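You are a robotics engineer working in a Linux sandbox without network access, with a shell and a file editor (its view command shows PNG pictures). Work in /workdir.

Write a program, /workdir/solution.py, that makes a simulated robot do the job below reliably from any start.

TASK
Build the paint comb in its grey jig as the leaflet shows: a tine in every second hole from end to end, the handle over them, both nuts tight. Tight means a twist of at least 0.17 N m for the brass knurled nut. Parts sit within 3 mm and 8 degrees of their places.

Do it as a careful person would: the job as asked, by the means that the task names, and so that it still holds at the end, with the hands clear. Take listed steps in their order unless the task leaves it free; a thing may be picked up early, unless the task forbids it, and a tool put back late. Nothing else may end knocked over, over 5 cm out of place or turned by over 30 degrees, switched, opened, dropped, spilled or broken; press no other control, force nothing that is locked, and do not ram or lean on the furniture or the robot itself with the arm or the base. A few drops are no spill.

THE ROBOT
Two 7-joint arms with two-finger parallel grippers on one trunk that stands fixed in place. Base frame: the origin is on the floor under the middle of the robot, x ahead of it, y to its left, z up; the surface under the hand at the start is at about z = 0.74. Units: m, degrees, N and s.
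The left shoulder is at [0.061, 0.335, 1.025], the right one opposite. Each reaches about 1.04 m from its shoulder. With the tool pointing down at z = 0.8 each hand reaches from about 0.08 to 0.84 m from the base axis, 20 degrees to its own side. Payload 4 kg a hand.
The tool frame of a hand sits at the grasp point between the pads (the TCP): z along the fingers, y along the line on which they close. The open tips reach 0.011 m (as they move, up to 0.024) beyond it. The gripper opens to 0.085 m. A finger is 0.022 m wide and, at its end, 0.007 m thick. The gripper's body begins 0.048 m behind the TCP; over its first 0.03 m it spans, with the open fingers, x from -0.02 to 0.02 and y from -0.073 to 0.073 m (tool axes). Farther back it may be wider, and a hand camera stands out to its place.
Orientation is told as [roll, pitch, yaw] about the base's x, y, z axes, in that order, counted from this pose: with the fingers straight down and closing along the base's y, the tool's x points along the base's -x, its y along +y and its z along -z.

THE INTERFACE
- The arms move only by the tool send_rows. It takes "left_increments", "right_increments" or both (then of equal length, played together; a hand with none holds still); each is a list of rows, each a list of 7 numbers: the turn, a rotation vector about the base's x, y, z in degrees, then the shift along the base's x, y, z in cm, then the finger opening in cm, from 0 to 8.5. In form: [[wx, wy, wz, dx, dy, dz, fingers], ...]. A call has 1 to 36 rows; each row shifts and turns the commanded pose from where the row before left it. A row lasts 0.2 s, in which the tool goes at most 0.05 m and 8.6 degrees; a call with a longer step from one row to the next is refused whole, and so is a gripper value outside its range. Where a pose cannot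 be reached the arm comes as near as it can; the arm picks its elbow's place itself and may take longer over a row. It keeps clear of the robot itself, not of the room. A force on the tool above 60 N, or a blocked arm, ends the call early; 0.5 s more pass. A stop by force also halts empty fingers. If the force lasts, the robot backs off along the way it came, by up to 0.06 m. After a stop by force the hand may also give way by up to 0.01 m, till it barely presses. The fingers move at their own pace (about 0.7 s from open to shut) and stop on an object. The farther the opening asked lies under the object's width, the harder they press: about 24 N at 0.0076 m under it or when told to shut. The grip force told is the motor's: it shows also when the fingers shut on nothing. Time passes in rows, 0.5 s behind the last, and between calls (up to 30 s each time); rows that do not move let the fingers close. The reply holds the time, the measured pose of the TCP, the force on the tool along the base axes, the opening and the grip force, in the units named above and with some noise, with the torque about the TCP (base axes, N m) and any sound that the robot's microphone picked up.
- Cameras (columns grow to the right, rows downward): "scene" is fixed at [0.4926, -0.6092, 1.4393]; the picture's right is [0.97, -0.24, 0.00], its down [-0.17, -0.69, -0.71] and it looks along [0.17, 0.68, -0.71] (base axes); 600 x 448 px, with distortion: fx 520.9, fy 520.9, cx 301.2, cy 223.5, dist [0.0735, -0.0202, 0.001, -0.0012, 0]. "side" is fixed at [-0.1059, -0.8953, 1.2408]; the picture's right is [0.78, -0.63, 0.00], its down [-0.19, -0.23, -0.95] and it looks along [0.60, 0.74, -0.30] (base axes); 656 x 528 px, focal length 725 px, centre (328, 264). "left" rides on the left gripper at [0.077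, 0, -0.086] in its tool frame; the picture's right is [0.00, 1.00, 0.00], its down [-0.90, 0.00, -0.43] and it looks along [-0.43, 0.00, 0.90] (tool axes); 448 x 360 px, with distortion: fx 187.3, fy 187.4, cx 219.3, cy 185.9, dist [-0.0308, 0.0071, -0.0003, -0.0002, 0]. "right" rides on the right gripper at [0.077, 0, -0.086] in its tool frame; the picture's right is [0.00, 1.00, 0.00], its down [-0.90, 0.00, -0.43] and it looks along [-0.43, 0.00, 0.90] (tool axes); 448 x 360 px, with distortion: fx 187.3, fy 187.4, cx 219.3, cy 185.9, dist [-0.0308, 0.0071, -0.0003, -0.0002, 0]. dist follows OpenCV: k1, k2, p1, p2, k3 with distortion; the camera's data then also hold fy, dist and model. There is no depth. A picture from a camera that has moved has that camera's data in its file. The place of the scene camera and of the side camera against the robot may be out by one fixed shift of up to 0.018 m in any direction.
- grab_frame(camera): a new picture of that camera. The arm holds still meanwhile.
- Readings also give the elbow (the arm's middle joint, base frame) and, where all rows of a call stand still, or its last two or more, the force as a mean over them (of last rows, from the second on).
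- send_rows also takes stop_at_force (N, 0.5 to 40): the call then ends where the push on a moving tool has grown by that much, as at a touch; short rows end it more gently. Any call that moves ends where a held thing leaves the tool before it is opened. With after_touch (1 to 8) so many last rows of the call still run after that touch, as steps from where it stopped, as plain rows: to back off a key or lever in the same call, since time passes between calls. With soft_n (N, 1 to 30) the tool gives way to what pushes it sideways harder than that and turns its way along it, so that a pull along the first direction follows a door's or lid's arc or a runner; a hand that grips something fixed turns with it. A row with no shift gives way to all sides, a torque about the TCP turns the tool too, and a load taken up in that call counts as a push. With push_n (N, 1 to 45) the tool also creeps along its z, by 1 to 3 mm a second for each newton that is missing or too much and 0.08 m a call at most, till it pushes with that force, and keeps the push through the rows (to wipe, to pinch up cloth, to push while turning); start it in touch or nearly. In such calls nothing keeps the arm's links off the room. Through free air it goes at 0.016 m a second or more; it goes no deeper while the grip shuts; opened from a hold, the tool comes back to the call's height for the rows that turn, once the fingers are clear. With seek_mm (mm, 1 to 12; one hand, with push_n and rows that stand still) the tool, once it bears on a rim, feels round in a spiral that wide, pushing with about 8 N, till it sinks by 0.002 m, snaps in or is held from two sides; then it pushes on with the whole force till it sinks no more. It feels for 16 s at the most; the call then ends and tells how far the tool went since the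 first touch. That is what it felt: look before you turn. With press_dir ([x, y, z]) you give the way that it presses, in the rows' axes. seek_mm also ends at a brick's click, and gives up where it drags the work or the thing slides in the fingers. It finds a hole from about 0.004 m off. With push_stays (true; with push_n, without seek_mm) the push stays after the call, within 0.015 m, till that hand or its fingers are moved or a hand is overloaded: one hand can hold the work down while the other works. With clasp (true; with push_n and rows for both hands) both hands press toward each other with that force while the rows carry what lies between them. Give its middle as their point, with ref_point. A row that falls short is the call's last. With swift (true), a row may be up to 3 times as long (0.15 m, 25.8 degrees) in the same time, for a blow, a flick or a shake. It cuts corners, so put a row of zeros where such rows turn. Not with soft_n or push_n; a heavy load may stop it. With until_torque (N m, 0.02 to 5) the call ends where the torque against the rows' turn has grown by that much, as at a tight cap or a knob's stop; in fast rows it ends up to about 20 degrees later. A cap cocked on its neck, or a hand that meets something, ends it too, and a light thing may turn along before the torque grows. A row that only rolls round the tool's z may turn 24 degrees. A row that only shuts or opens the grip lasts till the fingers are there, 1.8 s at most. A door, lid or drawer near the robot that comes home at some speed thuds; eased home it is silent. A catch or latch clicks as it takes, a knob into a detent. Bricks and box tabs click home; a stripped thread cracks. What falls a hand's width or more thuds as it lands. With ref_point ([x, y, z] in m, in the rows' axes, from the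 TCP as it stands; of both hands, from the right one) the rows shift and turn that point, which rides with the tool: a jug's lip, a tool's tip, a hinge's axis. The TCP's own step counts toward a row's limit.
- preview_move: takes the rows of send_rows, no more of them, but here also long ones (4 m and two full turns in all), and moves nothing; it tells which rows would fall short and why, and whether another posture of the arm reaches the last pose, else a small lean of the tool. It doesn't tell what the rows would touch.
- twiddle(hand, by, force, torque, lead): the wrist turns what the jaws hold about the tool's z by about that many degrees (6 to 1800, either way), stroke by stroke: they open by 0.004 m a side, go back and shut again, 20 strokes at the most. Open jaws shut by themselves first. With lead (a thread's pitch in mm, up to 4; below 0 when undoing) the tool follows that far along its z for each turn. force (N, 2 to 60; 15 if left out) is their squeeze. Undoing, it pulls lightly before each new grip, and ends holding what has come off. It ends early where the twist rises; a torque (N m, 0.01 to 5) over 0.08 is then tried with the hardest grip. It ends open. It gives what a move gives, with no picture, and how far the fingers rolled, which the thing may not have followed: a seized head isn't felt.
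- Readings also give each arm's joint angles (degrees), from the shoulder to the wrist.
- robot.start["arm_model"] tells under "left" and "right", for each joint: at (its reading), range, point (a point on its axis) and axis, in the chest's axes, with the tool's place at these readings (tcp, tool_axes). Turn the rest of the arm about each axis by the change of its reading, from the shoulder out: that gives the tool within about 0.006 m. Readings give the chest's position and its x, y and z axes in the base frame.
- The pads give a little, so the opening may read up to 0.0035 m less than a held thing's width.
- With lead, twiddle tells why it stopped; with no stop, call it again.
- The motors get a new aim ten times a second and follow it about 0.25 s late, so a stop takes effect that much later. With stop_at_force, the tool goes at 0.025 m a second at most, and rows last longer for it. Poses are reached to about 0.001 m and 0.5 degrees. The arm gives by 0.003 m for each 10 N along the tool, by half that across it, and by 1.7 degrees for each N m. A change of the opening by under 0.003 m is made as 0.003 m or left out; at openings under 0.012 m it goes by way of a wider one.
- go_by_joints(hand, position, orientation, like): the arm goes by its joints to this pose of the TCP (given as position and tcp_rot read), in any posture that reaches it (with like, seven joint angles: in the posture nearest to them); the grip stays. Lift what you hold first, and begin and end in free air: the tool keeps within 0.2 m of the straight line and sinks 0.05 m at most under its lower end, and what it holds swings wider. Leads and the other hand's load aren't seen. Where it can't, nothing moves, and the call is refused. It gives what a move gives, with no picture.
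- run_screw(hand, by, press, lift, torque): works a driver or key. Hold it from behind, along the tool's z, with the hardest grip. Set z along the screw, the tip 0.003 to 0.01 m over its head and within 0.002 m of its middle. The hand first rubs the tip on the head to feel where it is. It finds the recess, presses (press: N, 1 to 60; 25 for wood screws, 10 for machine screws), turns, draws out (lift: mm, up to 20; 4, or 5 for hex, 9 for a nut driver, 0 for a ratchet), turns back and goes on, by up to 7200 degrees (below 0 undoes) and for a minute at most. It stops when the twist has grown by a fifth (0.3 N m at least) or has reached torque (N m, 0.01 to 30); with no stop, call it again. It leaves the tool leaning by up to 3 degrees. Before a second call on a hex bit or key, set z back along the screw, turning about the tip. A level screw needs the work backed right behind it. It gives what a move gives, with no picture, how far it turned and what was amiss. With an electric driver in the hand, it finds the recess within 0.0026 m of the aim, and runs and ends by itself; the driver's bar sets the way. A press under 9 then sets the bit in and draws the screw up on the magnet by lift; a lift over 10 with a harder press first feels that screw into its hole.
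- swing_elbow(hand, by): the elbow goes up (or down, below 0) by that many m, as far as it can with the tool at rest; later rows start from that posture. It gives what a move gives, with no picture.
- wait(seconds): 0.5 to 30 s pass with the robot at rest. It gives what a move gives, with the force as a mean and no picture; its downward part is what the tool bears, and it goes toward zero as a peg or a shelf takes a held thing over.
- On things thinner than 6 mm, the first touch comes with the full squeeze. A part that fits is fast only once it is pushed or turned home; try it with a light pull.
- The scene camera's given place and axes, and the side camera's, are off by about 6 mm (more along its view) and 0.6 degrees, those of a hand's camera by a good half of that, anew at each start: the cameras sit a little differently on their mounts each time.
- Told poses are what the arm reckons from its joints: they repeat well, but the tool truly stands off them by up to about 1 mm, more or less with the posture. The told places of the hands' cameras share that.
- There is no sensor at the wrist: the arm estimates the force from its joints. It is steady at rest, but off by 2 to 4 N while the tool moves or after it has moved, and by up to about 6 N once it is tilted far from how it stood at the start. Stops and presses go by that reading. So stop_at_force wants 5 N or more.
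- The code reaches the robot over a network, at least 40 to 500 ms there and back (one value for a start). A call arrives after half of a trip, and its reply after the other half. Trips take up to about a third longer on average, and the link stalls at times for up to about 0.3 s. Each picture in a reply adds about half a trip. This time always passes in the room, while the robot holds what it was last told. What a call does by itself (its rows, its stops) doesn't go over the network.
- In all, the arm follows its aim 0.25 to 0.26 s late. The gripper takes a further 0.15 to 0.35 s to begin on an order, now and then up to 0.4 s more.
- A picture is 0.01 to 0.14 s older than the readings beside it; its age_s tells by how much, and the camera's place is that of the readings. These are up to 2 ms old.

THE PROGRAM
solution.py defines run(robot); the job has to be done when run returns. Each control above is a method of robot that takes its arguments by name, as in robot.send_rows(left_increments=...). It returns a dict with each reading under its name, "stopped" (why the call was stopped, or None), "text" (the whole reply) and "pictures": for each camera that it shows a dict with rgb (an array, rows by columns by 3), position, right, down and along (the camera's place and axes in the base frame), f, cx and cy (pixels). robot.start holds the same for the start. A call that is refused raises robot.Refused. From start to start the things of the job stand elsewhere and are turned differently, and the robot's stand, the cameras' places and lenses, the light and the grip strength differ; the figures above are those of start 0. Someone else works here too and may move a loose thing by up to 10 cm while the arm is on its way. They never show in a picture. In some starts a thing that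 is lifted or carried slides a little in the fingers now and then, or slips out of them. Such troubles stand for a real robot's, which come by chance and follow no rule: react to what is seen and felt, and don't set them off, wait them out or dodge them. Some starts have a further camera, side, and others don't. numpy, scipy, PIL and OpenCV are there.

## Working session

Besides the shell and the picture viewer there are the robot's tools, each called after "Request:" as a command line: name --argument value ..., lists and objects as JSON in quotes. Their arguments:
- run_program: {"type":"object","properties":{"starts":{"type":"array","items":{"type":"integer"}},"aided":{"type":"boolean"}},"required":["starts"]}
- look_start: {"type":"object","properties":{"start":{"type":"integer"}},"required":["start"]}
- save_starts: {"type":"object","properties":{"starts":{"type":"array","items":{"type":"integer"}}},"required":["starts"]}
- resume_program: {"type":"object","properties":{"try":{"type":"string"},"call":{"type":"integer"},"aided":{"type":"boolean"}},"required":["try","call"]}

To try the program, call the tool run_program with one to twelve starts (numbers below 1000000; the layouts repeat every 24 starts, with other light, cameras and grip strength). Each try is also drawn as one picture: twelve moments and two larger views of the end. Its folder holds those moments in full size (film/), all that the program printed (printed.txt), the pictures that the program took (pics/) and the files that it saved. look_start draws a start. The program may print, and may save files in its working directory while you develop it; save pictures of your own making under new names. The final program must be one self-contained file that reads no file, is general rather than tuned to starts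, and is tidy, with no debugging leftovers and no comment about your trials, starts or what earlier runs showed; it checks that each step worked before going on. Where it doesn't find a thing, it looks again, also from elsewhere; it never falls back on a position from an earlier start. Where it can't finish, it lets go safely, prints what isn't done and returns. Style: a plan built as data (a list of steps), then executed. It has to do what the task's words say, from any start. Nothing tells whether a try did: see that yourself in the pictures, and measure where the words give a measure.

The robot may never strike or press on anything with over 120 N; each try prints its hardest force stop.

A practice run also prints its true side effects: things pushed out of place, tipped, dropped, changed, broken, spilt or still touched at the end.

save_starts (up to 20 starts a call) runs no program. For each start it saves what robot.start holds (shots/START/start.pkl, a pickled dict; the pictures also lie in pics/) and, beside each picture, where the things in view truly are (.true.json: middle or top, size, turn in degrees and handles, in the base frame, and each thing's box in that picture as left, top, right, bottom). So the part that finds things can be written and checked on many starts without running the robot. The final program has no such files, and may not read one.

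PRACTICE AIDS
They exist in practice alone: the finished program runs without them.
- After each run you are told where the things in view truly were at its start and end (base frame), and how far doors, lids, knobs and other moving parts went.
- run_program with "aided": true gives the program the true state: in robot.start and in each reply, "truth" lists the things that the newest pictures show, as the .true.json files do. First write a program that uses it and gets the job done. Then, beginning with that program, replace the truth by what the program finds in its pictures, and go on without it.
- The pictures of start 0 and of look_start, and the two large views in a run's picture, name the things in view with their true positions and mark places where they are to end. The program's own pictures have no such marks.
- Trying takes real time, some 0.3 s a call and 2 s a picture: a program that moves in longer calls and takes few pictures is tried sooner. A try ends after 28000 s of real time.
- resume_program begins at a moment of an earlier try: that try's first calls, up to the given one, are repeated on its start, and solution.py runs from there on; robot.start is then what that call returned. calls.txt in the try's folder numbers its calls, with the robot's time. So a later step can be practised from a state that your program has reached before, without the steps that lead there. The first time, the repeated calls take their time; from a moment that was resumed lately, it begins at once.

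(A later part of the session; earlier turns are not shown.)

```bash
cd /workdir; cat src/d_plan.py
```

```text
# ------------------------------------------------------------------ choosing grips

PLAY = 0.014                  # how much wider than a thing the fingers come down on it
STEEPEST = 71                 # tilt of a hand
UNTURNED = 200                # the cost of laying a thing down as it hangs
FINGERTIPS = Grip((0, 0, 0), 1, 0.0, 0.0001)


def probes(step_x, step_y, count):
    """Offsets on a grid, the nearest first; those along x count as nearer."""
    grid = sorted(product(range(-5, 6), range(-3, 4)), key=lambda k: k[0] ** 2 + 3 * k[1] ** 2)
    return [shift(i * step_x, j * step_y) for i, j in grid[:count]]


@dataclass(frozen=True)
class Fitting:
    """How a part goes into its seat."""
    entry: float              # how far it is lowered past the rim
    fall: float               # how far it falls from there when it is let go
    slack: float              # by how much the lowering may stop short
    spots: list               # where it is tried, counted from the seat


FITTINGS = {BAR: Fitting(POCKET_DEPTH, 0, 0.0035, probes(0.002, 0.0013, 15)),
            TINE: Fitting(SHAFT - 0.012, 0.012, 0.024, probes(0.0014, 0.0013, 33)),
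            HANDLE: Fitting(STUD_HEIGHT, 0, 0.005, probes(0.002, 0.0013, 15)),
            NUT: Fitting(STUD_HEIGHT - PLATE_HEIGHT - THREAD_LENGTH, 0, 0.003, probes(0.0015, 0.0015, 24))}


@dataclass
class Hold:
    """A way to take a thing."""
    cost: float
    hand: Hand
    grip: Grip
    opening: float
    pose: np.ndarray          # of the hand


def steepness(pose):
    return tilt(pose) / 2 + (tilt(pose) / 15) ** 2


def holds(hand, model, thing):
    """The ways to take a thing as it lies. A round one may be taken askew; it then turns in the fingers."""
    for grip in model.grips:
        across = model.is_round and grip.axis == 1
        if across:
            lines = [frame(yaw=bearing(thing[:2, 2]) + turn)[:3, 1] for turn in range(0, 360, 15)]
        elif model.is_round:
            lines = [frame(yaw=bearing(thing[:2, 2]) + turn)[:3, 1] for turn in (90, 270) if abs(thing[2, 2]) < 0.4]
        else:
            lines = [sign * thing[:3, grip.axis] for sign in (1, -1)]
        for line in lines:
            skew = abs(line @ thing[:3, 2]) * across
            if skew < 0.8 and abs(line[2]) < 0.75:
                base = frame(apply(thing, grip.centre), bearing(line) - 90, 0, degrees(asin(line[2])))
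                cost = grip.cost + (30 + 100 * skew) * (skew > 0.1)
                for lean in range(-70, 66, 5):
                    pose = base @ grasp(grip, lean)
                    for play in (PLAY, PLAY / 2, PLAY * 2)[:3 if skew > 0.1 else 2]:
                        yield Hold(cost + steepness(pose) + max(lean, 0) / 2 + 500 * abs(play - PLAY), hand, grip,
                                   round(grip.width + play, 3), pose)


def in_hand(model, thing, hand_pose):
    """A thing's pose in a hand's frame; a round thing is counted as spun till its y or x is along the hand's y or z."""
    held = inverse(hand_pose) @ thing
    spin = bearing(held[1, :2]) - 90 if abs(held[1, 2]) < 0.1 else bearing(held[2, :2])
    return held @ frame(yaw=spin) if model.is_round else held


def stance(hand, pose, opening, rise, points):
    """The cost of having a hand at a pose, and rising from there, among these points of things."""
    if tilt(pose) > STEEPEST or not (hand.reaches(pose) and hand.reaches(raised(pose, rise))):
        return np.inf
    room = 1000 * clearance(pose, opening, points)
    strain = 1000 * np.linalg.norm(hand.shortfall(raised(pose, rise), spare=0.008))
    return (hand.twist(pose) / 50) ** 2 + 0.25 * (10 - room) ** 2 + 0.3 * strain ** 2 if room > 1 else np.inf


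def seatings(model, seat, held):
    """The poses, with their costs, in which a thing that is held so can be let go in its seat."""
    if abs(held[1, 2]) > 0.1:
        return []
    turns = range(0, 360, 15 if model.is_round else 180)
    poses = [raised(seat, FITTINGS[model].fall) @ frame(yaw=turn) for turn in turns]
    return [(steepness(pose @ inverse(held)), pose) for pose in poses if tilt(pose @ inverse(held)) < 52]


def restings(model, held, opening, work, points):
    """The poses, with their costs, in which a thing that is held so can be let go on the table near the robot.

    A tine is laid across the robot's front. Other things are stood upright, or tipped so that they fall upright;
    one that is upside down is first turned onto its side.
    """
    if model is TINE:
        attitudes = [(0, frame(lean=sign * LYING_TILT)) for sign in (1, -1)]
    elif model is NUT:
        attitudes = [(abs(tip), frame(lean=tip)) for tip in (*range(-30, 31, 5), -95, 95)]
    else:
        attitudes = [(abs(tip), frame(roll=tip)) for tip in (*range(-40, 41, 5), -125, 125)]
    choices = []
    for cost, attitude in attitudes + [(UNTURNED, shift(*-held[:3, 3]) @ held)]:
        hand_pose = attitude @ inverse(held)
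        bottom = lowest(model.placed(attitude))
        drop = max(bottom - underside(hand_pose, opening), 0)
        if tilt(hand_pose) < STEEPEST:
            middle = apply(attitude, filling(model).mean(0))
            cost += 3000 * drop + steepness(hand_pose) / 2
            choices.append((cost, shift(*-middle[:2], drop - bottom) @ attitude))
    plan, goals = cKDTree(points[:, :2]), []
    for (cost, pose), yaw in product(sorted(choices, key=lambda choice: choice[0])[:2],
                                     range(90, 450, 180 if model is TINE else 45)):
        pose = frame(yaw=yaw) @ pose
        footprint = apply(pose, filling(model))[:, :2]
        for aside in (0, -0.07, 0.07, -0.14, 0.14):
            spot = np.array([max(0.40, NEAR_EDGE - footprint[:, 0].min()), work[1, 3] + aside])
            room = 1000 * plan.query(footprint + spot, distance_upper_bound=0.06)[0].min()
            if room > 10:
                goals.append((cost + 50 * abs(aside) + 0.01 * max(60 - room, 0) ** 2, shift(*spot, TABLE) @ pose))
    return goals




def escapes(body, points):
    """Level shifts that take a thing, given by its points, away from others; the least crowded way comes first."""
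    others = cKDTree(points[points[:, 2] > body[:, 2].min() + 0.002])

    def crowding(way):
        distances = others.query(body + np.linspace(0.2, 1, 5)[:, None, None] * way, distance_upper_bound=0.05)[0]
        return np.exp(-distances / 0.008).mean(1).max() + 0.1 * np.exp(-distances[-1] / 0.02).mean()

    ways = [length * frame(yaw=yaw)[:3, 0] for length in (0.04, 0.07) for yaw in range(0, 360, 20)]
    return sorted((way for way in ways if body[:, 0].min() + way[0] > NEAR_EDGE), key=crowding)


def touches(hand, body, points):
    """Poses, with their costs, in which the shut fingertips rest on the top of a thing."""
    top = body[body[:, 2] > body[:, 2].max() - 0.0025]
    inner = top[np.argsort(np.linalg.norm(top - body.mean(0), axis=1))[:max(len(top) // 4, 5)]]
    spot = np.r_[inner.mean(0)[:2], body[:, 2].max()]
    poses = [frame(spot, yaw) @ grasp(FINGERTIPS, lean) for yaw in range(0, 360, 15) for lean in range(-70, 31, 10)]
    return [(steepness(pose) + stance(hand, pose, 0.0, 0.02, points), hand, pose) for pose in poses]
```

```bash
cd /workdir; sed -n 1,330p src/e_job.py
```

```text
# ------------------------------------------------------------------ the job

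JIG_SEAT = shift(z=-POCKET_FLOOR)
TIGHT = 0.21                  # N m
STROKES = ((0, 280), (-8, 120), (-12, 120), (-16, 120), (-20, 120), (-25, 100), (-30, 80))   # a hand's lean and sweep
CALIBRATING = ((-125, 0, 0.90, 20), (-45, 0.07, 0.93, -20), (35, 0, 0.89, 0), (110, 0.05, 0.94, 0))
SURVEYING = tuple((twist, -0.075, 0.89, 0) for twist in (-135, -45, 45, 135))


def aligned(pose, like):
    """The same lie of a thing that looks alike from both ends, with the heading nearer to another pose's."""
    return pose if pose[:3, 0] @ like[:3, 0] >= 0 else pose @ frame(yaw=180)


def agrees(one, other, distance, turn):
    return apart(one, other) < distance and turn_between(one, other) < turn


def in_seat(model, pose, seat):
    off = inverse(seat) @ aligned(pose, seat)
    ends = np.zeros((1, 3)) if model.is_round else np.outer(STUD_PLACES, (1, 0, 0))
    aside = 0.006 if model is NUT else 0.0035
    return np.all(abs(apply(off, ends) - ends) < (aside, aside, 0.0035)) and tilt(off) < 10


class Job:
    """Knows where the things are. The work is the bar's seat in the jig; all other seats are counted from it."""

    def __init__(self, robot):
        self.robot = robot
        self.hands = {side: Hand(robot, side) for side in ("left", "right")}
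        self.hand = None          # the hand that is out over the table
        self.work = None
        self.fitted = []          # models and their seats
        self.loose = {model: [] for model in (BAR, HANDLE, RACK, TINE, NUT)}
        self.lost = {}            # for a model, a place that wants a close look
        self.failed = []          # poses of a hand at which a grip came to nothing

    def use(self, hand):
        """Takes the other hand out of the way."""
        if hand is not self.hand:
            next(other for other in self.hands.values() if other is not hand).park()
            self.hand = hand
        return hand

    def things(self, but=()):
        things = [(model, pose) for model, poses in self.loose.items() for pose in poses
                  if not any(pose is other for other in but)]
        if self.work is not None:
            things += [(model, self.work @ seat) for model, seat in [(JIG, JIG_SEAT)] + self.fitted]
        return things

    def points(self, but=()):
        return np.vstack([apply(pose, filling(model)) for model, pose in self.things(but)] + [np.zeros(3)])

    def skyline(self):
        """A height at which a load passes over everything."""
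        return self.points()[:, 2].max() + 0.015

    def forget(self, model, thing):
        self.loose[model] = [pose for pose in self.loose[model] if pose is not thing]

    def recover(self, trouble):
        for hand in self.hands.values():
            hand.resync()
        if isinstance(trouble, Slip):
            self.lost[trouble.model] = trouble.pose

    # Finding the loose things

    def calibrate(self, hand, model, things):
        """Finds how a camera sits on its hand, from four views of these things. Returns the views, if they agree."""
        middle = frame(np.mean([pose[:3, 3] for pose in things], axis=0))
        views = hand.circle(middle, CALIBRATING)
        things, sightings = find(views[0], model, middle, 0.2) or things, []
        marks = [(0, 0, model.plan[2])] if model.is_round else np.linspace(model.holes[0], model.holes[-1], 3)
        for view, (number, thing) in product(views, enumerate(things)):
            pose, score = refit(view, model, thing, 1.4 * model.freedom)
            view.items.append((model, pose, "%.2f" % score)) #DBG
            if score > 0.45:
                sightings.append((view, number, view.project(apply(pose, marks))))
        if len({view for view, _, _ in sightings}) < len(views):
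            trace("sightings", len(sightings)) #DBG
            return None
        mount, things, miss = adjust_mount(things, leeway(20, 20, 10, 0, 2, 5), marks, sightings)
        level = min(model.levels, key=lambda level: abs(level - things[0][2, 3]))
        if all(abs(thing[2, 3] - level) < 0.004 and tilt(thing) < 1 for thing in things):
            things = [frame((*thing[:2, 3], level), angles(thing)[0]) for thing in things]
            mount, _, miss = adjust_mount(things, leeway(20, 20, 0.5, 0, 0.2, 5), marks, sightings)
        trace("mount", hand.side, brief(mount), round(miss, 2), len(sightings), model.name, brief(things[0])) #DBG
        if miss > 0.7:
            return None
        hand.mount = mount
        for view in views:
            view.remount(mount)
        return views

    def take_stock(self, views, model, place):
        """Brings what is known of one kind of thing round a place up to date. Returns whether none is missing."""
        before, wanted = self.loose[model], model.count - sum(other is model for other, _ in self.fitted)
        others = cKDTree(self.points(before))
        fits = []
        for pose, score in locate(views, model, place, 0.22, self.things(before)):
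            if model is NUT and apart(pose, place) < 0.03 and pose[:3, 2] @ place[:3, 2] < 0:
                pose = pose @ OTHER_FACE    # its faces look alike, so it is taken to lie as it was let go
            if lowest(model.placed(pose)) < BOARD + 0.008 or others.query(apply(pose, filling(model)))[0].min() < 0.01:
                fits.append((pose, score - 0.08 * sum(apart(pose, missed) < 0.03 for missed in self.failed)))
        outer = [pose for pose in before if apart(pose, place) > 0.12]
        unmoved = [pose for pose in outer if any(apart(pose, other) < 0.01 for other, _ in fits)]
        fits = [(pose, score) for pose, score in fits if all(apart(pose, other) > 0.01 for other in unmoved)]
        unseen = [pose for pose in outer if not any(pose is other for other in unmoved)]
        self.loose[model] = (unmoved + distinct(model, fits) + unseen)[:wanted]
        complete = len(self.loose[model]) == wanted
        vague = [pose for pose, score in fits if score > (model.least_score if complete else 0.35)
                 and apart(pose, place) > 0.07 and (score < 0.75 or tilt(pose) > 5)]
        if vague:
            self.lost[model] = min(vague, key=lambda pose: apart(pose, place))
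        racked = [pose[:3, 3] for pose in self.loose[TINE] if abs(pose[2, 3] - TINE.levels[0]) < 0.004]
        if len(racked) == TINE.count:
            self.loose[RACK] = [frame((*np.mean(racked, 0)[:2], BOARD), bearing(longest_direction(racked)))]
        trace("stock", model.name, [brief(pose) for pose in self.loose[model]], "vague" * len(vague)) #DBG
        return complete

    def search(self, model):
        """Looks from four sides where a thing was lost, and then at other places till none is missing."""
        start = self.lost.get(model, self.work)
        places = sorted((frame((x, y, TABLE)) for x in (0.45, 0.69) for y in (-0.27, 0, 0.27, 0.54)),
                        key=lambda place: -apart(place, start))
        for _ in range(10):
            if model not in self.lost and not places:
                break
            place = self.lost.pop(model) if model in self.lost else places.pop()
            hand = min(self.hands.values(),
                       key=lambda hand: apart(place, frame(hand.shoulder)) - 0.08 * (hand is self.hand))
            views = self.use(hand).circle(place, SURVEYING)
            if self.take_stock(views, model, place) and model not in self.lost:
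                break
        if not self.loose[model]:
            self.failed.clear()
            raise Setback(f"no {model.name} was found")

    # Finding the work

    def long_parts(self):
        """The jig and the topmost long part in it, with their seats."""
        return [(JIG, JIG_SEAT)] + [part for part in self.fitted if not part[0].is_round][-1:]

    def fit_work(self, view, guess, freedom, coming=()):
        """Fits the work as a whole and then by its top. Returns its pose, a score and whether the top was seen well."""
        solids = [solid for model, seat in (*self.fitted, *coming) for solid in model.placed(guess @ seat)]
        sights = []
        for model, seat in self.long_parts():
            top = model.placed(guess @ seat)[0][:, 2].max()
            above = [solid for solid in solids if not (model is HANDLE and np.ptp(solid, axis=0).max() > 0.05)]
            sights.append((view.without(above, top + 0.002), model.moved(seat)))
        pose, score = fit(sights, guess, freedom)
        finer, agreement = fit(sights[-1:], pose, leeway(1, 1, 0, 0, 0, 0.5))
        view.items += [(model, finer @ seat, "%.2f/%.2f" % (score, agreement)) for model, seat in self.long_parts()] #DBG
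        if score > 0.35: trace("work", brief(finer), round(score, 2), round(agreement, 2), brief(inverse(guess) @ finer)) #DBG
        return (finer, score, True) if agreement > 0.5 else (pose, score, False)

    def spot_work(self, view, around, radius, coming):
        """Looks for the work within a radius of a pose. Returns whether it was seen."""
        guesses = [] if self.work is None else [self.work]
        for model, seat in self.long_parts():
            for pose in candidates(view, model, TABLE + POCKET_FLOOR + seat[2, 3], around[:2, 3], radius):
                outwards = frame(yaw=bearing(pose[:3, 3] - self.hands["left"].shoulder))
                guess = aligned(pose, outwards if self.work is None else self.work) @ inverse(seat)
                guesses.append(self.fit_work(view, guess, JIG.freedom, coming)[0])
        fits = [self.fit_work(view, guess, JIG.freedom, coming) for guess in guesses if guess[0, 3] > NEAR_EDGE]
        pose, score, _ = max(fits, key=lambda entry: entry[1], default=(None, 0, False))
        if score > JIG.least_score:
            self.work = pose
        return score > JIG.least_score

    def scan_for_work(self, coming):
        """Looks from above, and then from one place after another, till the work is seen."""
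        hand = self.hand
        ways = [(hand, pose) for pose in hand.lookouts()]
        ways.insert(0, (hand, frame((hand.aim[0] - 0.05, hand.aim[1], 1.0), angles(ways[0][1])[0])))
        if not hand.load:
            ways += [(other, pose) for other in self.hands.values() if other is not hand for pose in other.lookouts()]
        for hand, pose in ways:
            self.use(hand).travel(pose, None if hand.load else 0.085)
            if self.spot_work(hand.examine(), hand.pose, 0.4, coming):
                return
        raise Setback("the jig was not found")

    def across_work(self, hand):
        """A pose from which the camera sees the work from end to end, also past a long load."""
        poses = [frame((*self.work[:2, 3], 0.95), angles(self.work)[0] + turn) @ shift(0.05) for turn in (-90, 90)]
        return min((pose for pose in poses if abs(hand.twist(pose)) < 150),
                   key=lambda pose: abs(hand.twist(pose) - hand.twist(hand.pose))
                   + 3000 * np.linalg.norm(hand.shortfall(pose)))

    def find_work(self, coming=()):
        """Finds the work afresh, till a view across it shows it where it was last seen."""
        hand = self.hand
        for _ in range(4):
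            before = self.work
            if before is not None:
                self.use(hand).travel(self.across_work(hand))
                if self.spot_work(hand.examine(), before, 0.13, coming):
                    if agrees(self.work, before, 0.03, 15):
                        return
                    continue
            self.scan_for_work(coming)
        raise Setback("the jig was not seen to stand still")

    def visit_work(self, hand, viewpoint, coming=()):
        """Brings the hand to a viewpoint, which depends on the work, and measures the work from there.

        Where the fingers hide too much of it, a view across it that shows it in the same place will do.
        """
        confirmed = False
        for _ in range(3):
            self.use(hand).travel(viewpoint(), over=self.skyline() if hand.load else 0.87)
            view = hand.examine()
            pose, score, exact = self.fit_work(view, self.work, leeway(3, 3, 0, 0, 0, 1), coming)
            if score > 0.4 and agrees(pose, self.work, 0.006 if exact else 0.009, 2.5):
                if exact and self.fitted:   # from so near, the bare jig shows only one of its ends
                    self.work = pose
                return view
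            if confirmed:
                return view
            before = self.work
            self.find_work(coming)
            confirmed = agrees(self.work, before, 0.004, 2)
        raise Setback("the jig is not where it was seen")

    # Planning

    def manages(self, hand, pose):
        _, lean, roll = angles(pose)
        return -37 < lean < 15 and abs(roll) < 15 or self.use(hand).manages(pose)

    def ending(self, hand, model, held, width, seat, points, limit=np.inf):
        """The cost and the pose of the best way to let go of a load in a seat or, with no seat, on the table."""
        opening = round(width + PLAY, 3)
        if seat is None:
            goals, rise = restings(model, held, opening, self.work, points), 0.03
        else:
            goals, rise = seatings(model, self.work @ seat, held), FITTINGS[model].entry + 0.01
        goals = [(cost + stance(hand, pose @ inverse(held), opening, rise, points), pose)
                 for cost, pose in goals if cost < limit]
        return next(((cost, pose) for cost, pose in sorted(goals, key=lambda goal: goal[0])
                     if cost < limit and self.manages(hand, pose @ inverse(held))), (np.inf, None))

    def plan(self, model, thing, seat):
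        """The best hold on a thing with which it can be brought to a seat or, with no seat, to the table."""
        options = [hold for hand in self.hands.values() for hold in holds(hand, model, thing)]
        for hold in options:
            failures = sum(agrees(hold.pose, pose, 0.03, 30) for pose in self.failed)
            hold.cost += 4 * (hold.hand is not self.hand) + 30 * failures
        there, floor = self.points([thing]), lowest(model.placed(thing))
        here = np.vstack([there, apply(thing, filling(model))])
        best, least, limit, endings = None, np.inf, np.inf, {}
        for hold in sorted(options, key=lambda hold: hold.cost):
            if hold.cost > limit:
                break
            held = in_hand(model, thing, hold.pose)
            key = hold.hand, tuple(held.round(3).ravel())
            if endings.get(key) == np.inf or underside(hold.pose, hold.opening) < floor + 0.001:
                continue
            cost = hold.cost + stance(hold.hand, hold.pose, hold.opening, FITTINGS[model].entry + 0.02, here)
            if cost < limit:
                if key not in endings:
                    endings[key], _ = self.ending(hold.hand, model, held, hold.grip.width, seat, there,
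                                                  least - hold.cost)
                if cost + endings[key] < least and self.manages(hold.hand, hold.pose):
                    best, least = hold, cost + endings[key]
                    limit = min(limit, cost + 10 if seat is None and endings[key] < UNTURNED else least)
        trace("plan", model.name, brief(thing), "relay" * (seat is None), round(least, 1), best and (best.hand.side, brief(best.pose), best.grip.centre)) #DBG
        return best

    def plan_drag(self, model, thing):
        """A hand, its pose on a thing and a shift that brings the thing to where it can be gripped, or towards there."""
        body, points = apply(thing, filling(model)), self.points()
        options = sorted((option for hand in self.hands.values() for option in touches(hand, body, points)),
                         key=lambda option: option[0])
        drags = []
        for way in escapes(body, points)[:12]:
            for cost, hand, pose in options:
                path = [shift(*share * way) @ pose for share in (0.25, 0.5, 0.75, 1)]
                if cost < np.inf and all(stance(hand, step, 0.0, 0.02, points) < np.inf for step in path) \
                        and self.manages(hand, pose):
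                    drags.append((hand, pose, way))
                    break
        return next((drag for drag in drags if self.plan(model, shift(*drag[2]) @ thing, None)), drags and drags[0])

    # Handling

    def drag(self, model, thing):
        """Presses the shut fingertips on a thing that cannot be gripped and draws it towards the open."""
        self.forget(model, thing)
        self.lost[model] = thing
        drag = self.plan_drag(model, thing)
        if not drag:
            raise Setback(f"no hand can get at the {model.name}")
        hand, pose, way = drag
        trace("drag", model.name, brief(thing), hand.side, brief(pose), np.round(way * 1000)) #DBG
        self.use(hand).travel(raised(pose, 0.005) @ shift(z=0.06), 0.0)
        hand.feel(raised(pose, 0.005), 0.004)
        if 0.001 < hand.feel(raised(pose, -0.008)) < 0.012:
            hand.rise(-0.002)
            hand.send(hand.rows_to(shift(*way) @ hand.aimed, 0.004), stop_at_force=15)
            self.lost[model] = shift(*way / 2) @ thing
        hand.rise(0.006)
        hand.back_off(0.05)
        raise Setback(f"the {model.name} had to be drawn into the open")

    def pick(self, model, thing, hold, trusted):
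        """Comes down on a thing, grips and lifts it. One that is not trusted to lie there must be seen first."""
        def sighted(reach, turn):
            view = hand.look().without(others, above=apply(thing, model.middle)[2] + 0.015)
            freedom = leeway(reach, reach, 0) if model.is_round else leeway(reach, reach, reach / 4, 0, 0, turn)
            seen, score = recheck(view, model, pose @ held, freedom)
            trace("sighted", model.name, brief(seen), round(score, 2), "off", brief(inverse(pose) @ seen @ inverse(held))) #DBG
            view.items.append((model, seen, "%.2f" % score)) #DBG
            return seen @ inverse(held) if score > 0.45 and agrees(seen, pose @ held, 0.002 * reach, 3 * turn) else None

        hand, pose, held = self.use(hold.hand), hold.pose, in_hand(model, thing, hold.pose)
        self.forget(model, thing)
        self.lost[model] = thing
        others = [solid for other, place in self.things() for solid in other.placed(place)]
        hand.travel(pose @ shift(z=max(0.045, 0.87 - pose[2, 3])), hold.opening)
        seen = sighted(4, 1.5)
        if seen is None and not trusted:
            raise Setback(f"the {model.name} is not where it was seen")
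        pose = pose if seen is None else seen
```

```bash
cd /workdir; sed -n 330,626p src/e_job.py
```

```text
        pose = pose if seen is None else seen
        hand.move(hand.nearest(pose @ shift(z=0.035)))
        hand.feel(pose, 0.004)
        seen = sighted(2, 0.7)
        pose = pose if seen is None else seen
        off = abs((inverse(hand.pose) @ pose)[:3, 3])
        there = np.all(off < (0.007, 0.004, 0.006))
        if there and np.any(off[:2] > (0.0015, 0.001)):
            hand.move(pose)
        if not (there and hand.shut_on(hold.grip)):
            self.failed.append(pose)
            hand.opening = hold.opening
            hand.run(hand.still())
            hand.back_off(0.05)
            raise Setback(f"the fingers did not shut on the {model.name}")
        del self.lost[model]
        off = inverse(hand.pose) @ pose
        hand.load, hand.held = model, frame(off[:3, 3] * (1, 0, 1), lean=angles(off)[1]) @ held
        self.lift(hand)

    def lift(self, hand):
        """Takes the load up; one that lies under the bar is first drawn out from there."""
        load = apply(inverse(self.work) @ hand.pose @ hand.held, filling(hand.load))
        if self.fitted and load[:, 2].max() < 0.005 and np.all(abs(load[:, :2]) < (0.11, 0.02), axis=1).any():
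            side = np.sign((inverse(self.work) @ hand.pose @ shift(z=0.05))[1, 3])
            hand.rise(0.008)
            hand.feel(hand.nearest(shift(*(0.075 * side * self.work[:3, 1])) @ hand.aimed), 0.005, force=10)
        upright = tilt(hand.pose @ hand.held) < 20 and hand.load is TINE
        hand.rise(SHAFT + 0.008 if upright else 0.035, 0.012)

    def put_down(self, hand):
        """Lays the load on a free part of the table in front of the robot."""
        model = hand.load
        rest = self.ending(hand, model, hand.held, hand.width, None, self.points())[1]
        if rest is None:
            rest = hand.pose @ hand.held
            rest = raised(rest, TABLE - lowest(model.placed(rest)))
        else:
            hand.travel(raised(rest @ inverse(hand.held), 0.025), over=self.skyline())
        trace("rest", brief(rest), brief(rest @ inverse(hand.held))) #DBG
        hand.feel(raised(rest @ inverse(hand.held), -0.001), 0.003)
        self.lost[model] = hand.pose @ hand.held @ shift(*model.middle)
        hand.rise(0.001)
        hand.release()
        hand.back_off(0.05)

    def sight_stud(self, view, seat):
        """Sets the work right by the stud that a nut is to go on."""
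        guess = raised(self.work @ seat, -THREAD_LENGTH)
        stud, score = refit(view, STUD, guess, STUD.freedom)
        trace("stud", brief(stud), round(score, 2), brief(inverse(guess) @ stud)) #DBG
        view.items.append((STUD, stud, "%.2f" % score)) #DBG
        if score > STUD.least_score:
            self.work = shift(*(stud - guess)[:3, 3]) @ self.work

    def insert(self, hand, seat):
        """Lowers the load into its seat, trying one spot after another, and lets go of it there."""
        def goal(spot=np.eye(4)):
            return self.work @ ending @ spot @ inverse(hand.held)

        def viewpoint():
            nonlocal ending
            pose = self.ending(hand, model, hand.held, hand.width, seat, self.points())[1]
            if pose is None:
                self.put_down(hand)
                raise Setback(f"the {model.name} has to be gripped anew")
            ending = inverse(self.work) @ pose
            if model.is_round:
                return raised(goal(shift(0.022 if model is NUT else 0)), fitting.entry + 0.014)
            return min((raised(goal(shift(y=aside)), fitting.entry + 0.03) for aside in (-0.04, 0.04)),
                       key=lambda pose: apart(pose, frame(hand.shoulder)))

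        model, fitting, ending = hand.load, FITTINGS[hand.load], None
        for attempt, spot in enumerate(fitting.spots):
            if attempt % (len(fitting.spots) // 3 if model.is_round else 3) == 0:
                view = self.visit_work(hand, viewpoint)
                if model is NUT:
                    self.sight_stud(view, seat)
                elif not model.is_round:
                    hand.move(raised(goal(spot), fitting.entry + 0.008))
                    hand.examine()
            hand.move(raised(goal(spot), fitting.entry + (0.007 if attempt == 0 else 0.004)))
            trace("aim", model.name, attempt, "off", brief(inverse(self.work @ ending) @ hand.pose @ hand.held)) #DBG
            left = self.sink(hand, goal(spot), fitting)
            trace("sunk", model.name, round(left * 1000, 1)) #DBG
            if left < -0.0038:
                if model is NUT:            # its thread takes from one face only
                    hand.held = hand.held @ OTHER_FACE
                break
            if left < fitting.slack:
                hand.resync()
                hand.rise(0.001)
                hand.release()
                hand.rise(0.03)
                return
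            if model is TINE and abs(left - fitting.entry) < 0.008:
                hand.held = inverse(hand.pose) @ raised(hand.pose @ hand.held, fitting.entry - left)
            hand.rise(max(fitting.entry - left, 0) + 0.004, 0.005)
        hand.rise(fitting.entry + 0.01, 0.005)
        self.put_down(hand)
        self.find_work()
        raise Setback(f"the {model.name} did not go into its seat")

    @staticmethod
    def sink(hand, goal, fitting):
        """Lowers the load as far as it goes. Returns the height by which the hand stays above its goal."""
        def left():
            return hand.pose[2, 3] - goal[2, 3]

        if hand.load is not NUT and hand.feel(raised(goal, fitting.entry - 0.005), 0.0015) > 0.002:
            return left()
        if fitting.entry > 0.02:
            hand.feel(goal if fitting.fall else raised(goal, 0.004), 0.004, force=8)
        if not fitting.fall:
            hand.feel(raised(goal, -0.008), force=8)
        return left()

    def sits(self, hand, model, seat):
        """Whether pictures show a part in its seat."""
        def viewpoint():
            if model.is_round:
                return frame((*(self.work @ seat)[:2, 3], 0.90), *hand.aim[3:5])
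            return self.across_work(hand)

        views = [self.visit_work(hand, viewpoint, [(model, seat)])]
        goal, freedom = self.work @ seat, leeway(3, 3, 0)
        if model is not TINE:
            views += hand.circle(goal, SURVEYING[1::2])
            freedom = leeway(3, 3, 4) if model.is_round else leeway(4, 3, 4, 0, 1.5, 1)
        studs = BAR.placed(self.work)[1:] if model is HANDLE else []
        pose, score = fit([(view.without(studs), model) for view in views], goal, freedom)
        trace("sits", model.name, brief(inverse(goal) @ pose), round(score, 2)) #DBG
        for view in views: view.items.append((model, pose, "%.2f" % score)) #DBG
        return score > 0.45 and in_seat(model, pose, goal)

    # The steps

    def look_over(self, side, models):
        """Checks a camera on the first of these kinds of thing that serves, and notes where they all are."""
        hand = self.use(self.hands[side])
        for lookout in hand.lookouts():
            hand.travel(lookout, 0.085)
            view = hand.look()
            for gauge in models:
                things = find(view, gauge, lookout, 0.3)
                views = things and self.calibrate(hand, gauge, things)
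                if views:
                    for model in models:
                        if not self.take_stock(views, model, frame(np.mean([pose[:3, 3] for pose in things], axis=0))):
                            for pose in find(view, model, lookout, 0.45):
                                if all(apart(pose, other) > 0.03 for other in self.loose[model]):
                                    self.lost.setdefault(model, pose)
                    return
        raise Setback("nothing was seen to stand still")

    def fit_part(self, model, seat):
        if not self.hand.load:
            trusted = model in self.lost or not self.loose[model]
            if trusted:
                self.search(model)
            thing = min(self.loose[model], key=lambda pose: apart(pose, self.work @ seat))
            if in_seat(model, thing, self.work @ seat):
                self.forget(model, thing)
                self.fitted.append((model, seat))
                return
            lies_true = not model.is_round or tilt(thing) < 1 or model is TINE and on_clear_table(thing)
            direct = self.plan(model, thing, seat) if lies_true else None
            hold = direct or self.plan(model, thing, None)
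            if hold is None:
                self.drag(model, thing)
            self.pick(model, thing, hold, trusted)
            if not direct:
                self.put_down(hold.hand)
                raise Setback(f"the {model.name} was laid down for a better grip")
        self.insert(self.hand, seat)
        self.lost[model] = self.work @ seat
        if not self.sits(self.hand, model, seat):
            raise Setback(f"the {model.name} is not seen in its seat")
        del self.lost[model]
        self.fitted.append((model, seat))

    def tighten(self, seat):
        """Runs a nut down its stud, stroke by stroke, till it stands a twist."""
        def on_nut(yaw):
            return frame(axis + grip.centre, yaw) @ grasp(grip, lean)

        def arc(first, last, drop):
            count = int(np.ceil(abs(last - first) / (8 if lean else 20)))
            return sum((hand.rows_to(raised(on_nut(first + (last - first) * k / count), -drop * k / count))
                        for k in range(1, count + 1)), [])

        def viewpoint():
            nonlocal axis, middle
            axis = (self.work @ seat)[:3, 3]
            middle = hand.free_yaw(axis)
            return raised(on_nut(middle + sweep / 2), 0.05)

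        if self.fitted[-1][0] is not NUT or apart(self.fitted[-1][1], seat) > 0.01:
            self.fit_part(NUT, raised(seat, THREAD_LENGTH))
        grip, axis, middle = NUT.grips[0], (self.work @ seat)[:3, 3], 0
        hands = sorted(self.hands.values(), key=lambda hand: hand is not self.hand)
        for (lean, sweep), hand in product(STROKES, hands):
            if all(hand.reaches(on_nut(hand.free_yaw(axis) + k * sweep / 2)) for k in (-1, 0, 1)):
                break
        else:
            raise Setback("the nut is out of reach")
        trace("screw", hand.side, lean, sweep) #DBG
        hand.opening = grip.width + PLAY
        self.visit_work(hand, viewpoint)
        viewpoint()
        if hand.feel(on_nut(middle + sweep / 2), 0.004) > 0.003:
            hand.rise(0.05)
            raise Setback("the fingers did not come down round the nut")
        needed, turned = 360 * THREAD_LENGTH / THREAD_PITCH, 0
        while turned < needed + 1500:
            height = THREAD_LENGTH * max(1 - turned / needed, 0)
            seen, score = refit(hand.look(), NUT, frame(axis + (0, 0, height)), leeway(3, 3, 0))
            trace("nut", turned, brief(inverse(frame(axis)) @ seen), round(score, 2)) #DBG
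            if score > 0.4:
                axis = axis + 0.6 * np.r_[seen[:2, 3] - axis[:2], 0]
            hand.move(on_nut(middle + sweep / 2))
            if not hand.shut_on(grip):
                hand.opening = grip.width + PLAY
                hand.run(hand.still())
                hand.rise(0.05)
                if self.fitted[-1][1] is not seat:
                    self.lost[NUT] = self.work @ self.fitted.pop()[1]
                raise Setback("the fingers did not shut on the nut")
            self.fitted[-1] = NUT, seat
            rows = arc(middle + sweep / 2, middle - sweep / 2, 0.001)
            turned += sweep
            hand.opening = grip.width + 0.009
            checking = turned > needed + 100
            hand.run(rows + hand.still() + arc(middle - sweep / 2, middle + (15 if checking else sweep / 2), 0))
            if checking:
                hand.reading = self.robot.twiddle(hand=hand.side, by=30, force=30, torque=TIGHT, lead=1)
                trace_call(hand, 0, {}) #DBG
                hand.resync()
                if "twist" in (hand.reading["stopped"] or ""):
                    break
                hand.run(hand.rows_to(on_nut(hand.aim[3])) + arc(hand.aim[3], middle + sweep / 2, 0))
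        else:
            hand.rise(0.05)
            raise Setback("the nut does not get tight")
        hand.rise(0.03)
        if not self.sits(hand, NUT, seat):
            raise Setback("the nut is tight, but not down on the handle")

    def withdraw(self):
        for hand in self.hands.values():
            if hand.load:
                self.put_down(hand)
            hand.park()


def nut_seat(place, height=0.0):
    return shift(place, 0, BAR_HEIGHT + PLATE_HEIGHT + height)


PLAN = [
    ("look over the tines and nuts", Job.look_over, "right", (TINE, NUT)),
    ("look over the bar and handle", Job.look_over, "left", (BAR, HANDLE)),
    ("find the jig", Job.find_work),
    ("lay the bar in the jig", Job.fit_part, BAR, shift()),
    *[(f"put a tine into hole {hole}", Job.fit_part, TINE, shift(*BAR.holes[hole - 1])) for hole in (1, 3, 5, 7, 9)],
    ("set the handle over the tines", Job.fit_part, HANDLE, shift(z=BAR_HEIGHT)),
    ("set the first nut on its stud", Job.fit_part, NUT, nut_seat(STUD_PLACES[0], THREAD_LENGTH)),
    ("tighten the first nut", Job.tighten, nut_seat(STUD_PLACES[0])),
    ("set the second nut on its stud", Job.fit_part, NUT, nut_seat(STUD_PLACES[1], THREAD_LENGTH)),
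    ("tighten the second nut", Job.tighten, nut_seat(STUD_PLACES[1])),
]
ATTEMPTS = 20


def perform(job, name, action, *arguments):
    """Does one step, with further attempts after a setback. Returns whether it is done."""
    for _ in range(ATTEMPTS):
        try:
            action(job, *arguments)
            return True
        except (Setback, job.robot.Refused) as trouble:
            print(f"{name}: {trouble}")
            trace("SETBACK", name, trouble) #DBG
            job.recover(trouble)
    return False


def run(robot):
    job = Job(robot)
    for number, step in enumerate(PLAN):
        if not checkpoint(job, number, step[0]): continue #DBG
        if not perform(job, *step):
            print("Not done:", "; ".join(name for name, *_ in PLAN[number:]))
            break
    else:
        print("The comb is built.")
    perform(job, "take the hands away", Job.withdraw)
```

```bash
cd /workdir; cat build.py; cat dev/dbg.py; cat dev/droplab.py; cat tmp/ed.py; cat tmp/s.sh tmp/t.sh
```

```text
"""build.py final | dev [stop=N] [resume=RUN:STEP]"""
import sys,pickle,glob
src=''.join(open(f).read() for f in sorted(glob.glob('/workdir/src/[a-z]_*.py')))
opt=dict(a.split('=') for a in sys.argv[2:])
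if sys.argv[1]=='final':
    out=''.join(l for l in src.splitlines(True) if '#DBG' not in l)
else:
    res=None
    if 'resume' in opt:
        r,k=opt['resume'].split(':'); res=pickle.load(open(f'/workdir/runs/{r}/ckpt.pkl','rb'))[int(k)]; print('resume at call',res[1])
    out=src+open('/workdir/dev/dbg.py').read()+f"RESUME={res!r}\nSTOP_AT={opt.get('stop',99)}\n"+(open(opt['extra']).read() if 'extra' in opt else '')
open('/workdir/solution.py','w').write(out); compile(out,'solution.py','exec'); print(len(out.splitlines()),'lines')


# ---- development wrapper
import pickle, base64, traceback, time as _time
_DBG=open('debug.txt','w'); _LOG=[]; _CK={}; _S={'t':0,'calls':0,'step':''}
_MODELS={m.name:m for m in globals().values() if isinstance(m,Model)}
def brief(T): return '(%.1f %.1f %.1f|%.1f %.1f %.1f)'%(*(T[:3,3]*1e3),*angles(T))
def trace(*a): print('%6.1f #%d'%(_S['t'],_S['calls']),*[str(x).replace("'",'').replace('np.float64','') for x in a],file=_DBG,flush=True)
def trace_call(h,n,o):
    r=h.reading; extra=[l[:150] for l in r['text'].split('\n') if not l.startswith(('left','right','chest','t:'))]
    now=np.r_[h.pose[:3,3],angles(h.pose)]; e=now-h.aim; e[3]=wrap(e[3]); e[:3]*=1e3
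    trace('  ',h.side[0],n,brief(h.pose),'e[%s]'%' '.join('%.1f'%x for x in e),'F',r.get(h.side+'_mean force',h.read('ft_force')),'Tz',h.read('torque')[2],'w',h.read('grip_width'),h.read('grasp_force'),'j7',h.read('joint angles')[6],o.get('stop_at_force',''),extra or '')
def remember_view(picture,hand_pose,opening,mount):
    p=dict(picture); p['rgb']=cv2.imencode('.png',np.ascontiguousarray(p['rgb']))[1]
    items=[]; _LOG.append(dict(t=_S['t'],call=_S['calls'],step=_S['step'],picture=p,hand_pose=hand_pose,opening=opening,mount=mount,items=items,truth=_S.get('truth')))
    trace('   view',len(_LOG)-1); return items
class _Pk(pickle.Pickler):
    def persistent_id(s,o): return ('m',o.name) if isinstance(o,Model) else None
class _Un(pickle.Unpickler):
    def persistent_load(s,p): return _MODELS[p[1]]
def _state(job):
    import io; f=io.BytesIO()
    _Pk(f).dump(dict(job={k:v for k,v in vars(job).items() if k not in('robot','hands','hand')},hand=job.hand and job.hand.side,hands={s:{k:v for k,v in vars(h).items() if k not in('robot','reading')}|{'reading':{k:v for k,v in h.reading.items() if k not in('pictures','truth')}} for s,h in job.hands.items()}))
    return f.getvalue()
def checkpoint(job,number,name):
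    if RESUME and number<RESUME[0]: return False
    if number>=STOP_AT: return False
    if RESUME and number==RESUME[0]:
        import io; st=_Un(io.BytesIO(base64.b64decode(RESUME[2]))).load(); vars(job).update(st['job']); job.hand=job.hands.get(st['hand']); _S['calls']=RESUME[1]
        for s,h in job.hands.items(): vars(h).update(st['hands'][s])
    _S['step']=name; _CK[number]=(number,_S['calls'],base64.b64encode(_state(job)).decode()); trace('STEP',number,name)
    return True
class _Robot:
    def __init__(s,r): s._r=r; s.start=r.start; s.Refused=r.Refused
    def __getattr__(s,k):
        def call(**kw):
            _S['calls']+=1; r=getattr(s._r,k)(**kw); _S['t']=r.get('t',_S['t']); _S['truth']=r.get('truth',_S.get('truth')); return r
        return call
_run=run
def run(robot):
    try: _run(_Robot(robot))
    except Exception: trace(traceback.format_exc()); raise
    finally:
        for e in _LOG: e['items']=[(m.name,*r) for m,*r in e['items']]
        pickle.dump(_LOG,open('log.pkl','wb')); pickle.dump(_CK,open('ckpt.pkl','wb'))
_LAYOUTS={0: [0.628, 0.05, 0.578, 0.228], 1: [0.678, 0.15, 0.661, 0.422], 2: [0.678, 0.15, 0.68, 0.403], 3: [0.624, 0.044, 0.611, 0.322], 4: [0.728, 0.1, 0.736, 0.282], 5: [0.668, 0.065, 0.632, 0.348], 6: [0.629, 0.077, 0.612, 0.292], 7: [0.728, 0.1, 0.73, 0.299], 8: [0.684, 0.16, 0.671, 0.466], 9: [0.678, 0.25, 0.65, 0.486], 10: [0.677, 0.07, 0.615, 0.375], 11: [0.678, 0.1, 0.678, 0.377], 12: [0.628, 0.1, 0.578, 0.334], 13: [0.628, 0.05, 0.567, 0.324], 14: [0.678, 0.15, 0.679, 0.423], 15: [0.678, 0.15, 0.675, 0.554], 16: [0.628, 0.15, 0.568, 0.411], 17: [0.628, 0.25, 0.563, 0.54], 18: [0.678, 0.05, 0.625, 0.311], 19: [0.628, 0.2, 0.594, 0.397], 20: [0.678, 0.2, 0.685, 0.404], 21: [0.628, 0.15, 0.647, 0.327], 22: [0.674, 0.17, 0.676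, 0.446], 23: [0.728, 0.15, 0.684, 0.381]}
def layout_id(robot):
    T=robot.start['truth']; T=T['things'] if isinstance(T,dict) else T
    j=[t for t in T if 'jig' in t['name']][0]['centre'][:2]+[t for t in T if 'drilled' in t['name']][0]['centre'][:2]
    return min(_LAYOUTS,key=lambda s:np.abs(np.array(_LAYOUTS[s])-j).sum())
def show_truth(job,*names):
    T=job.robot.grab_frame(camera='scene').get('truth') or []
    trace('TRUTH',[(t['name'].split()[-1],t['centre'],t['yaw'],t['tilt']) for t in T if t['name'].split()[-1] in names and 'board' not in t['name']])

# ---- drop lab: the fingers open at a random moment of a carry
LAB=dict(mean={'bar':18,'tine':10,'handle':18,'nut':10},most=2,skip_tighten=True)
_L=dict(rng=None,left=None,n={},load=None)
_send=Hand.send
def send(self,rows,**o):
    if self.load and not o.get('push_n') and _L['n'].get(_S['step'],0)<LAB['most']:
        if _L['left'] is None: _L['left']=_L['rng'].exponential(LAB['mean'][self.load.name])
        dur=.2*len(rows)+.5
        if _L['left']<.2*len(rows) and len(rows)>1:
            n=max(int(_L['left']/.2)-1,0); rows=[list(r) for r in rows[:n+3]]
            for r in rows[n:]: r[6]=100*(self.width+.015)
            _L['left']=None; _L['n'][_S['step']]=_L['n'].get(_S['step'],0)+1
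            model,self.load=self.load,None; self.opening=self.width+.015
            _send(self,rows[-36:] if len(rows)<=36 else rows,**o); self.resync()
            trace('DROP',model.name,'row',n,brief(self.pose@self.held))
            raise Slip(model,self.pose@self.held)
        _L['left']=max(_L['left']-dur,0)
    return _send(self,rows,**o)
Hand.send=send
_plan=Job.plan
def plan(self,model,thing,seat):
    if seat is not None:
        T=[t for t in _S.get('truth') or [] if t['name'].endswith(model.name)]
        mid=apply(thing,(0,0,{'tine':-.0185,'nut':.0055,'bar':.0235,'handle':.0222}[model.name]))
        if T:
            t=min(T,key=lambda t:np.linalg.norm(t['centre']-mid))
            trace('TRUE',model.name,'err',np.round((mid-t['centre'])*1e3),'tilt',t['tilt'],round(tilt(thing)),'w',brief(inverse(self.work)@thing@shift(*model.middle)))
    return _plan(self,model,thing,seat)
Job.plan=plan
_run2=run
def run(robot):
    _L['rng']=np.random.default_rng(int(robot.start['pictures']['scene']['rgb'].astype(int).sum())%99991)
    if LAB['skip_tighten']: PLAN[:]=[s for s in PLAN if s[1] is not Job.tighten]
    _run2(robot)
_perform=perform
def perform(job,name,action,*a):
    n=[0]
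    def act(job,*a):
        try: action(job,*a)
        except Setback as e:
            n[0]=n[0]+1 if 'no hand' in str(e) or 'was found' in str(e) else 0
            if n[0]>=3: show_truth(job,'tine','nut','bar','handle'); raise KeyboardInterrupt
            raise
    try: return _perform(job,name,act,*a)
    except KeyboardInterrupt: trace('GAVE UP'); return False
def sub(f,a,b):
    f='/workdir/src/'+{'a':'a_geo','b':'b_vis','c':'c_hand','d':'d_plan','e':'e_job'}.get(f,f)+'.py'
    s=open(f).read(); assert s.count(a)==1,(f,a,s.count(a)); open(f,'w').write(s.replace(a,b))
#!/bin/bash
# s.sh run [pattern] : short story of a run
grep -hE "${2:-STEP|SETBACK|DROP|TRUE|plan |sunk|rest |Traceback|Error|screw|push}" /workdir/runs/$1/debug.txt | grep -v '^ *[0-9.]* #[0-9]*    [lr] ' | sed -E 's/-0\.0\b/0/g; s/\.0\b//g; s/\.[0-9]\b//g; s/ +/ /g; s/#[0-9]+ //; s/SETBACK .*(jig|hole [0-9]|tines|its stud|nut) (the|no) /!! \2 /; s/, \(0, 0, 0[.0-9]*\)//; s/slipped out of the fingers/slipped/' | grep -v 'slipped$' | cut -c1-${3:-150}
#!/bin/bash
# t.sh run t0 t1 [exclude] [width]: compact trace
awk -v a=$2 -v b=$3 '$1>=a && $1<=b' /workdir/runs/$1/debug.txt | grep -vE "${4:-   view |preview|shaft|locate}" | sed -E 's/-0\.0\b/0/g; s/\.0\b//g; s/ Tz [-0-9.]+//; s/ j7 [-0-9.]+//; s/ +/ /g; s/\["?stopped in row [0-9]+ \([a-z]+ hand\): the force on the tool ch.*/STOP/; s/(F \[[-0-9]+)\.[0-9]+, ([-0-9]+)\.[0-9]+, ([-0-9]+)\.[0-9]+/\1 \2 \3/' | cut -c1-${5:-150}
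```

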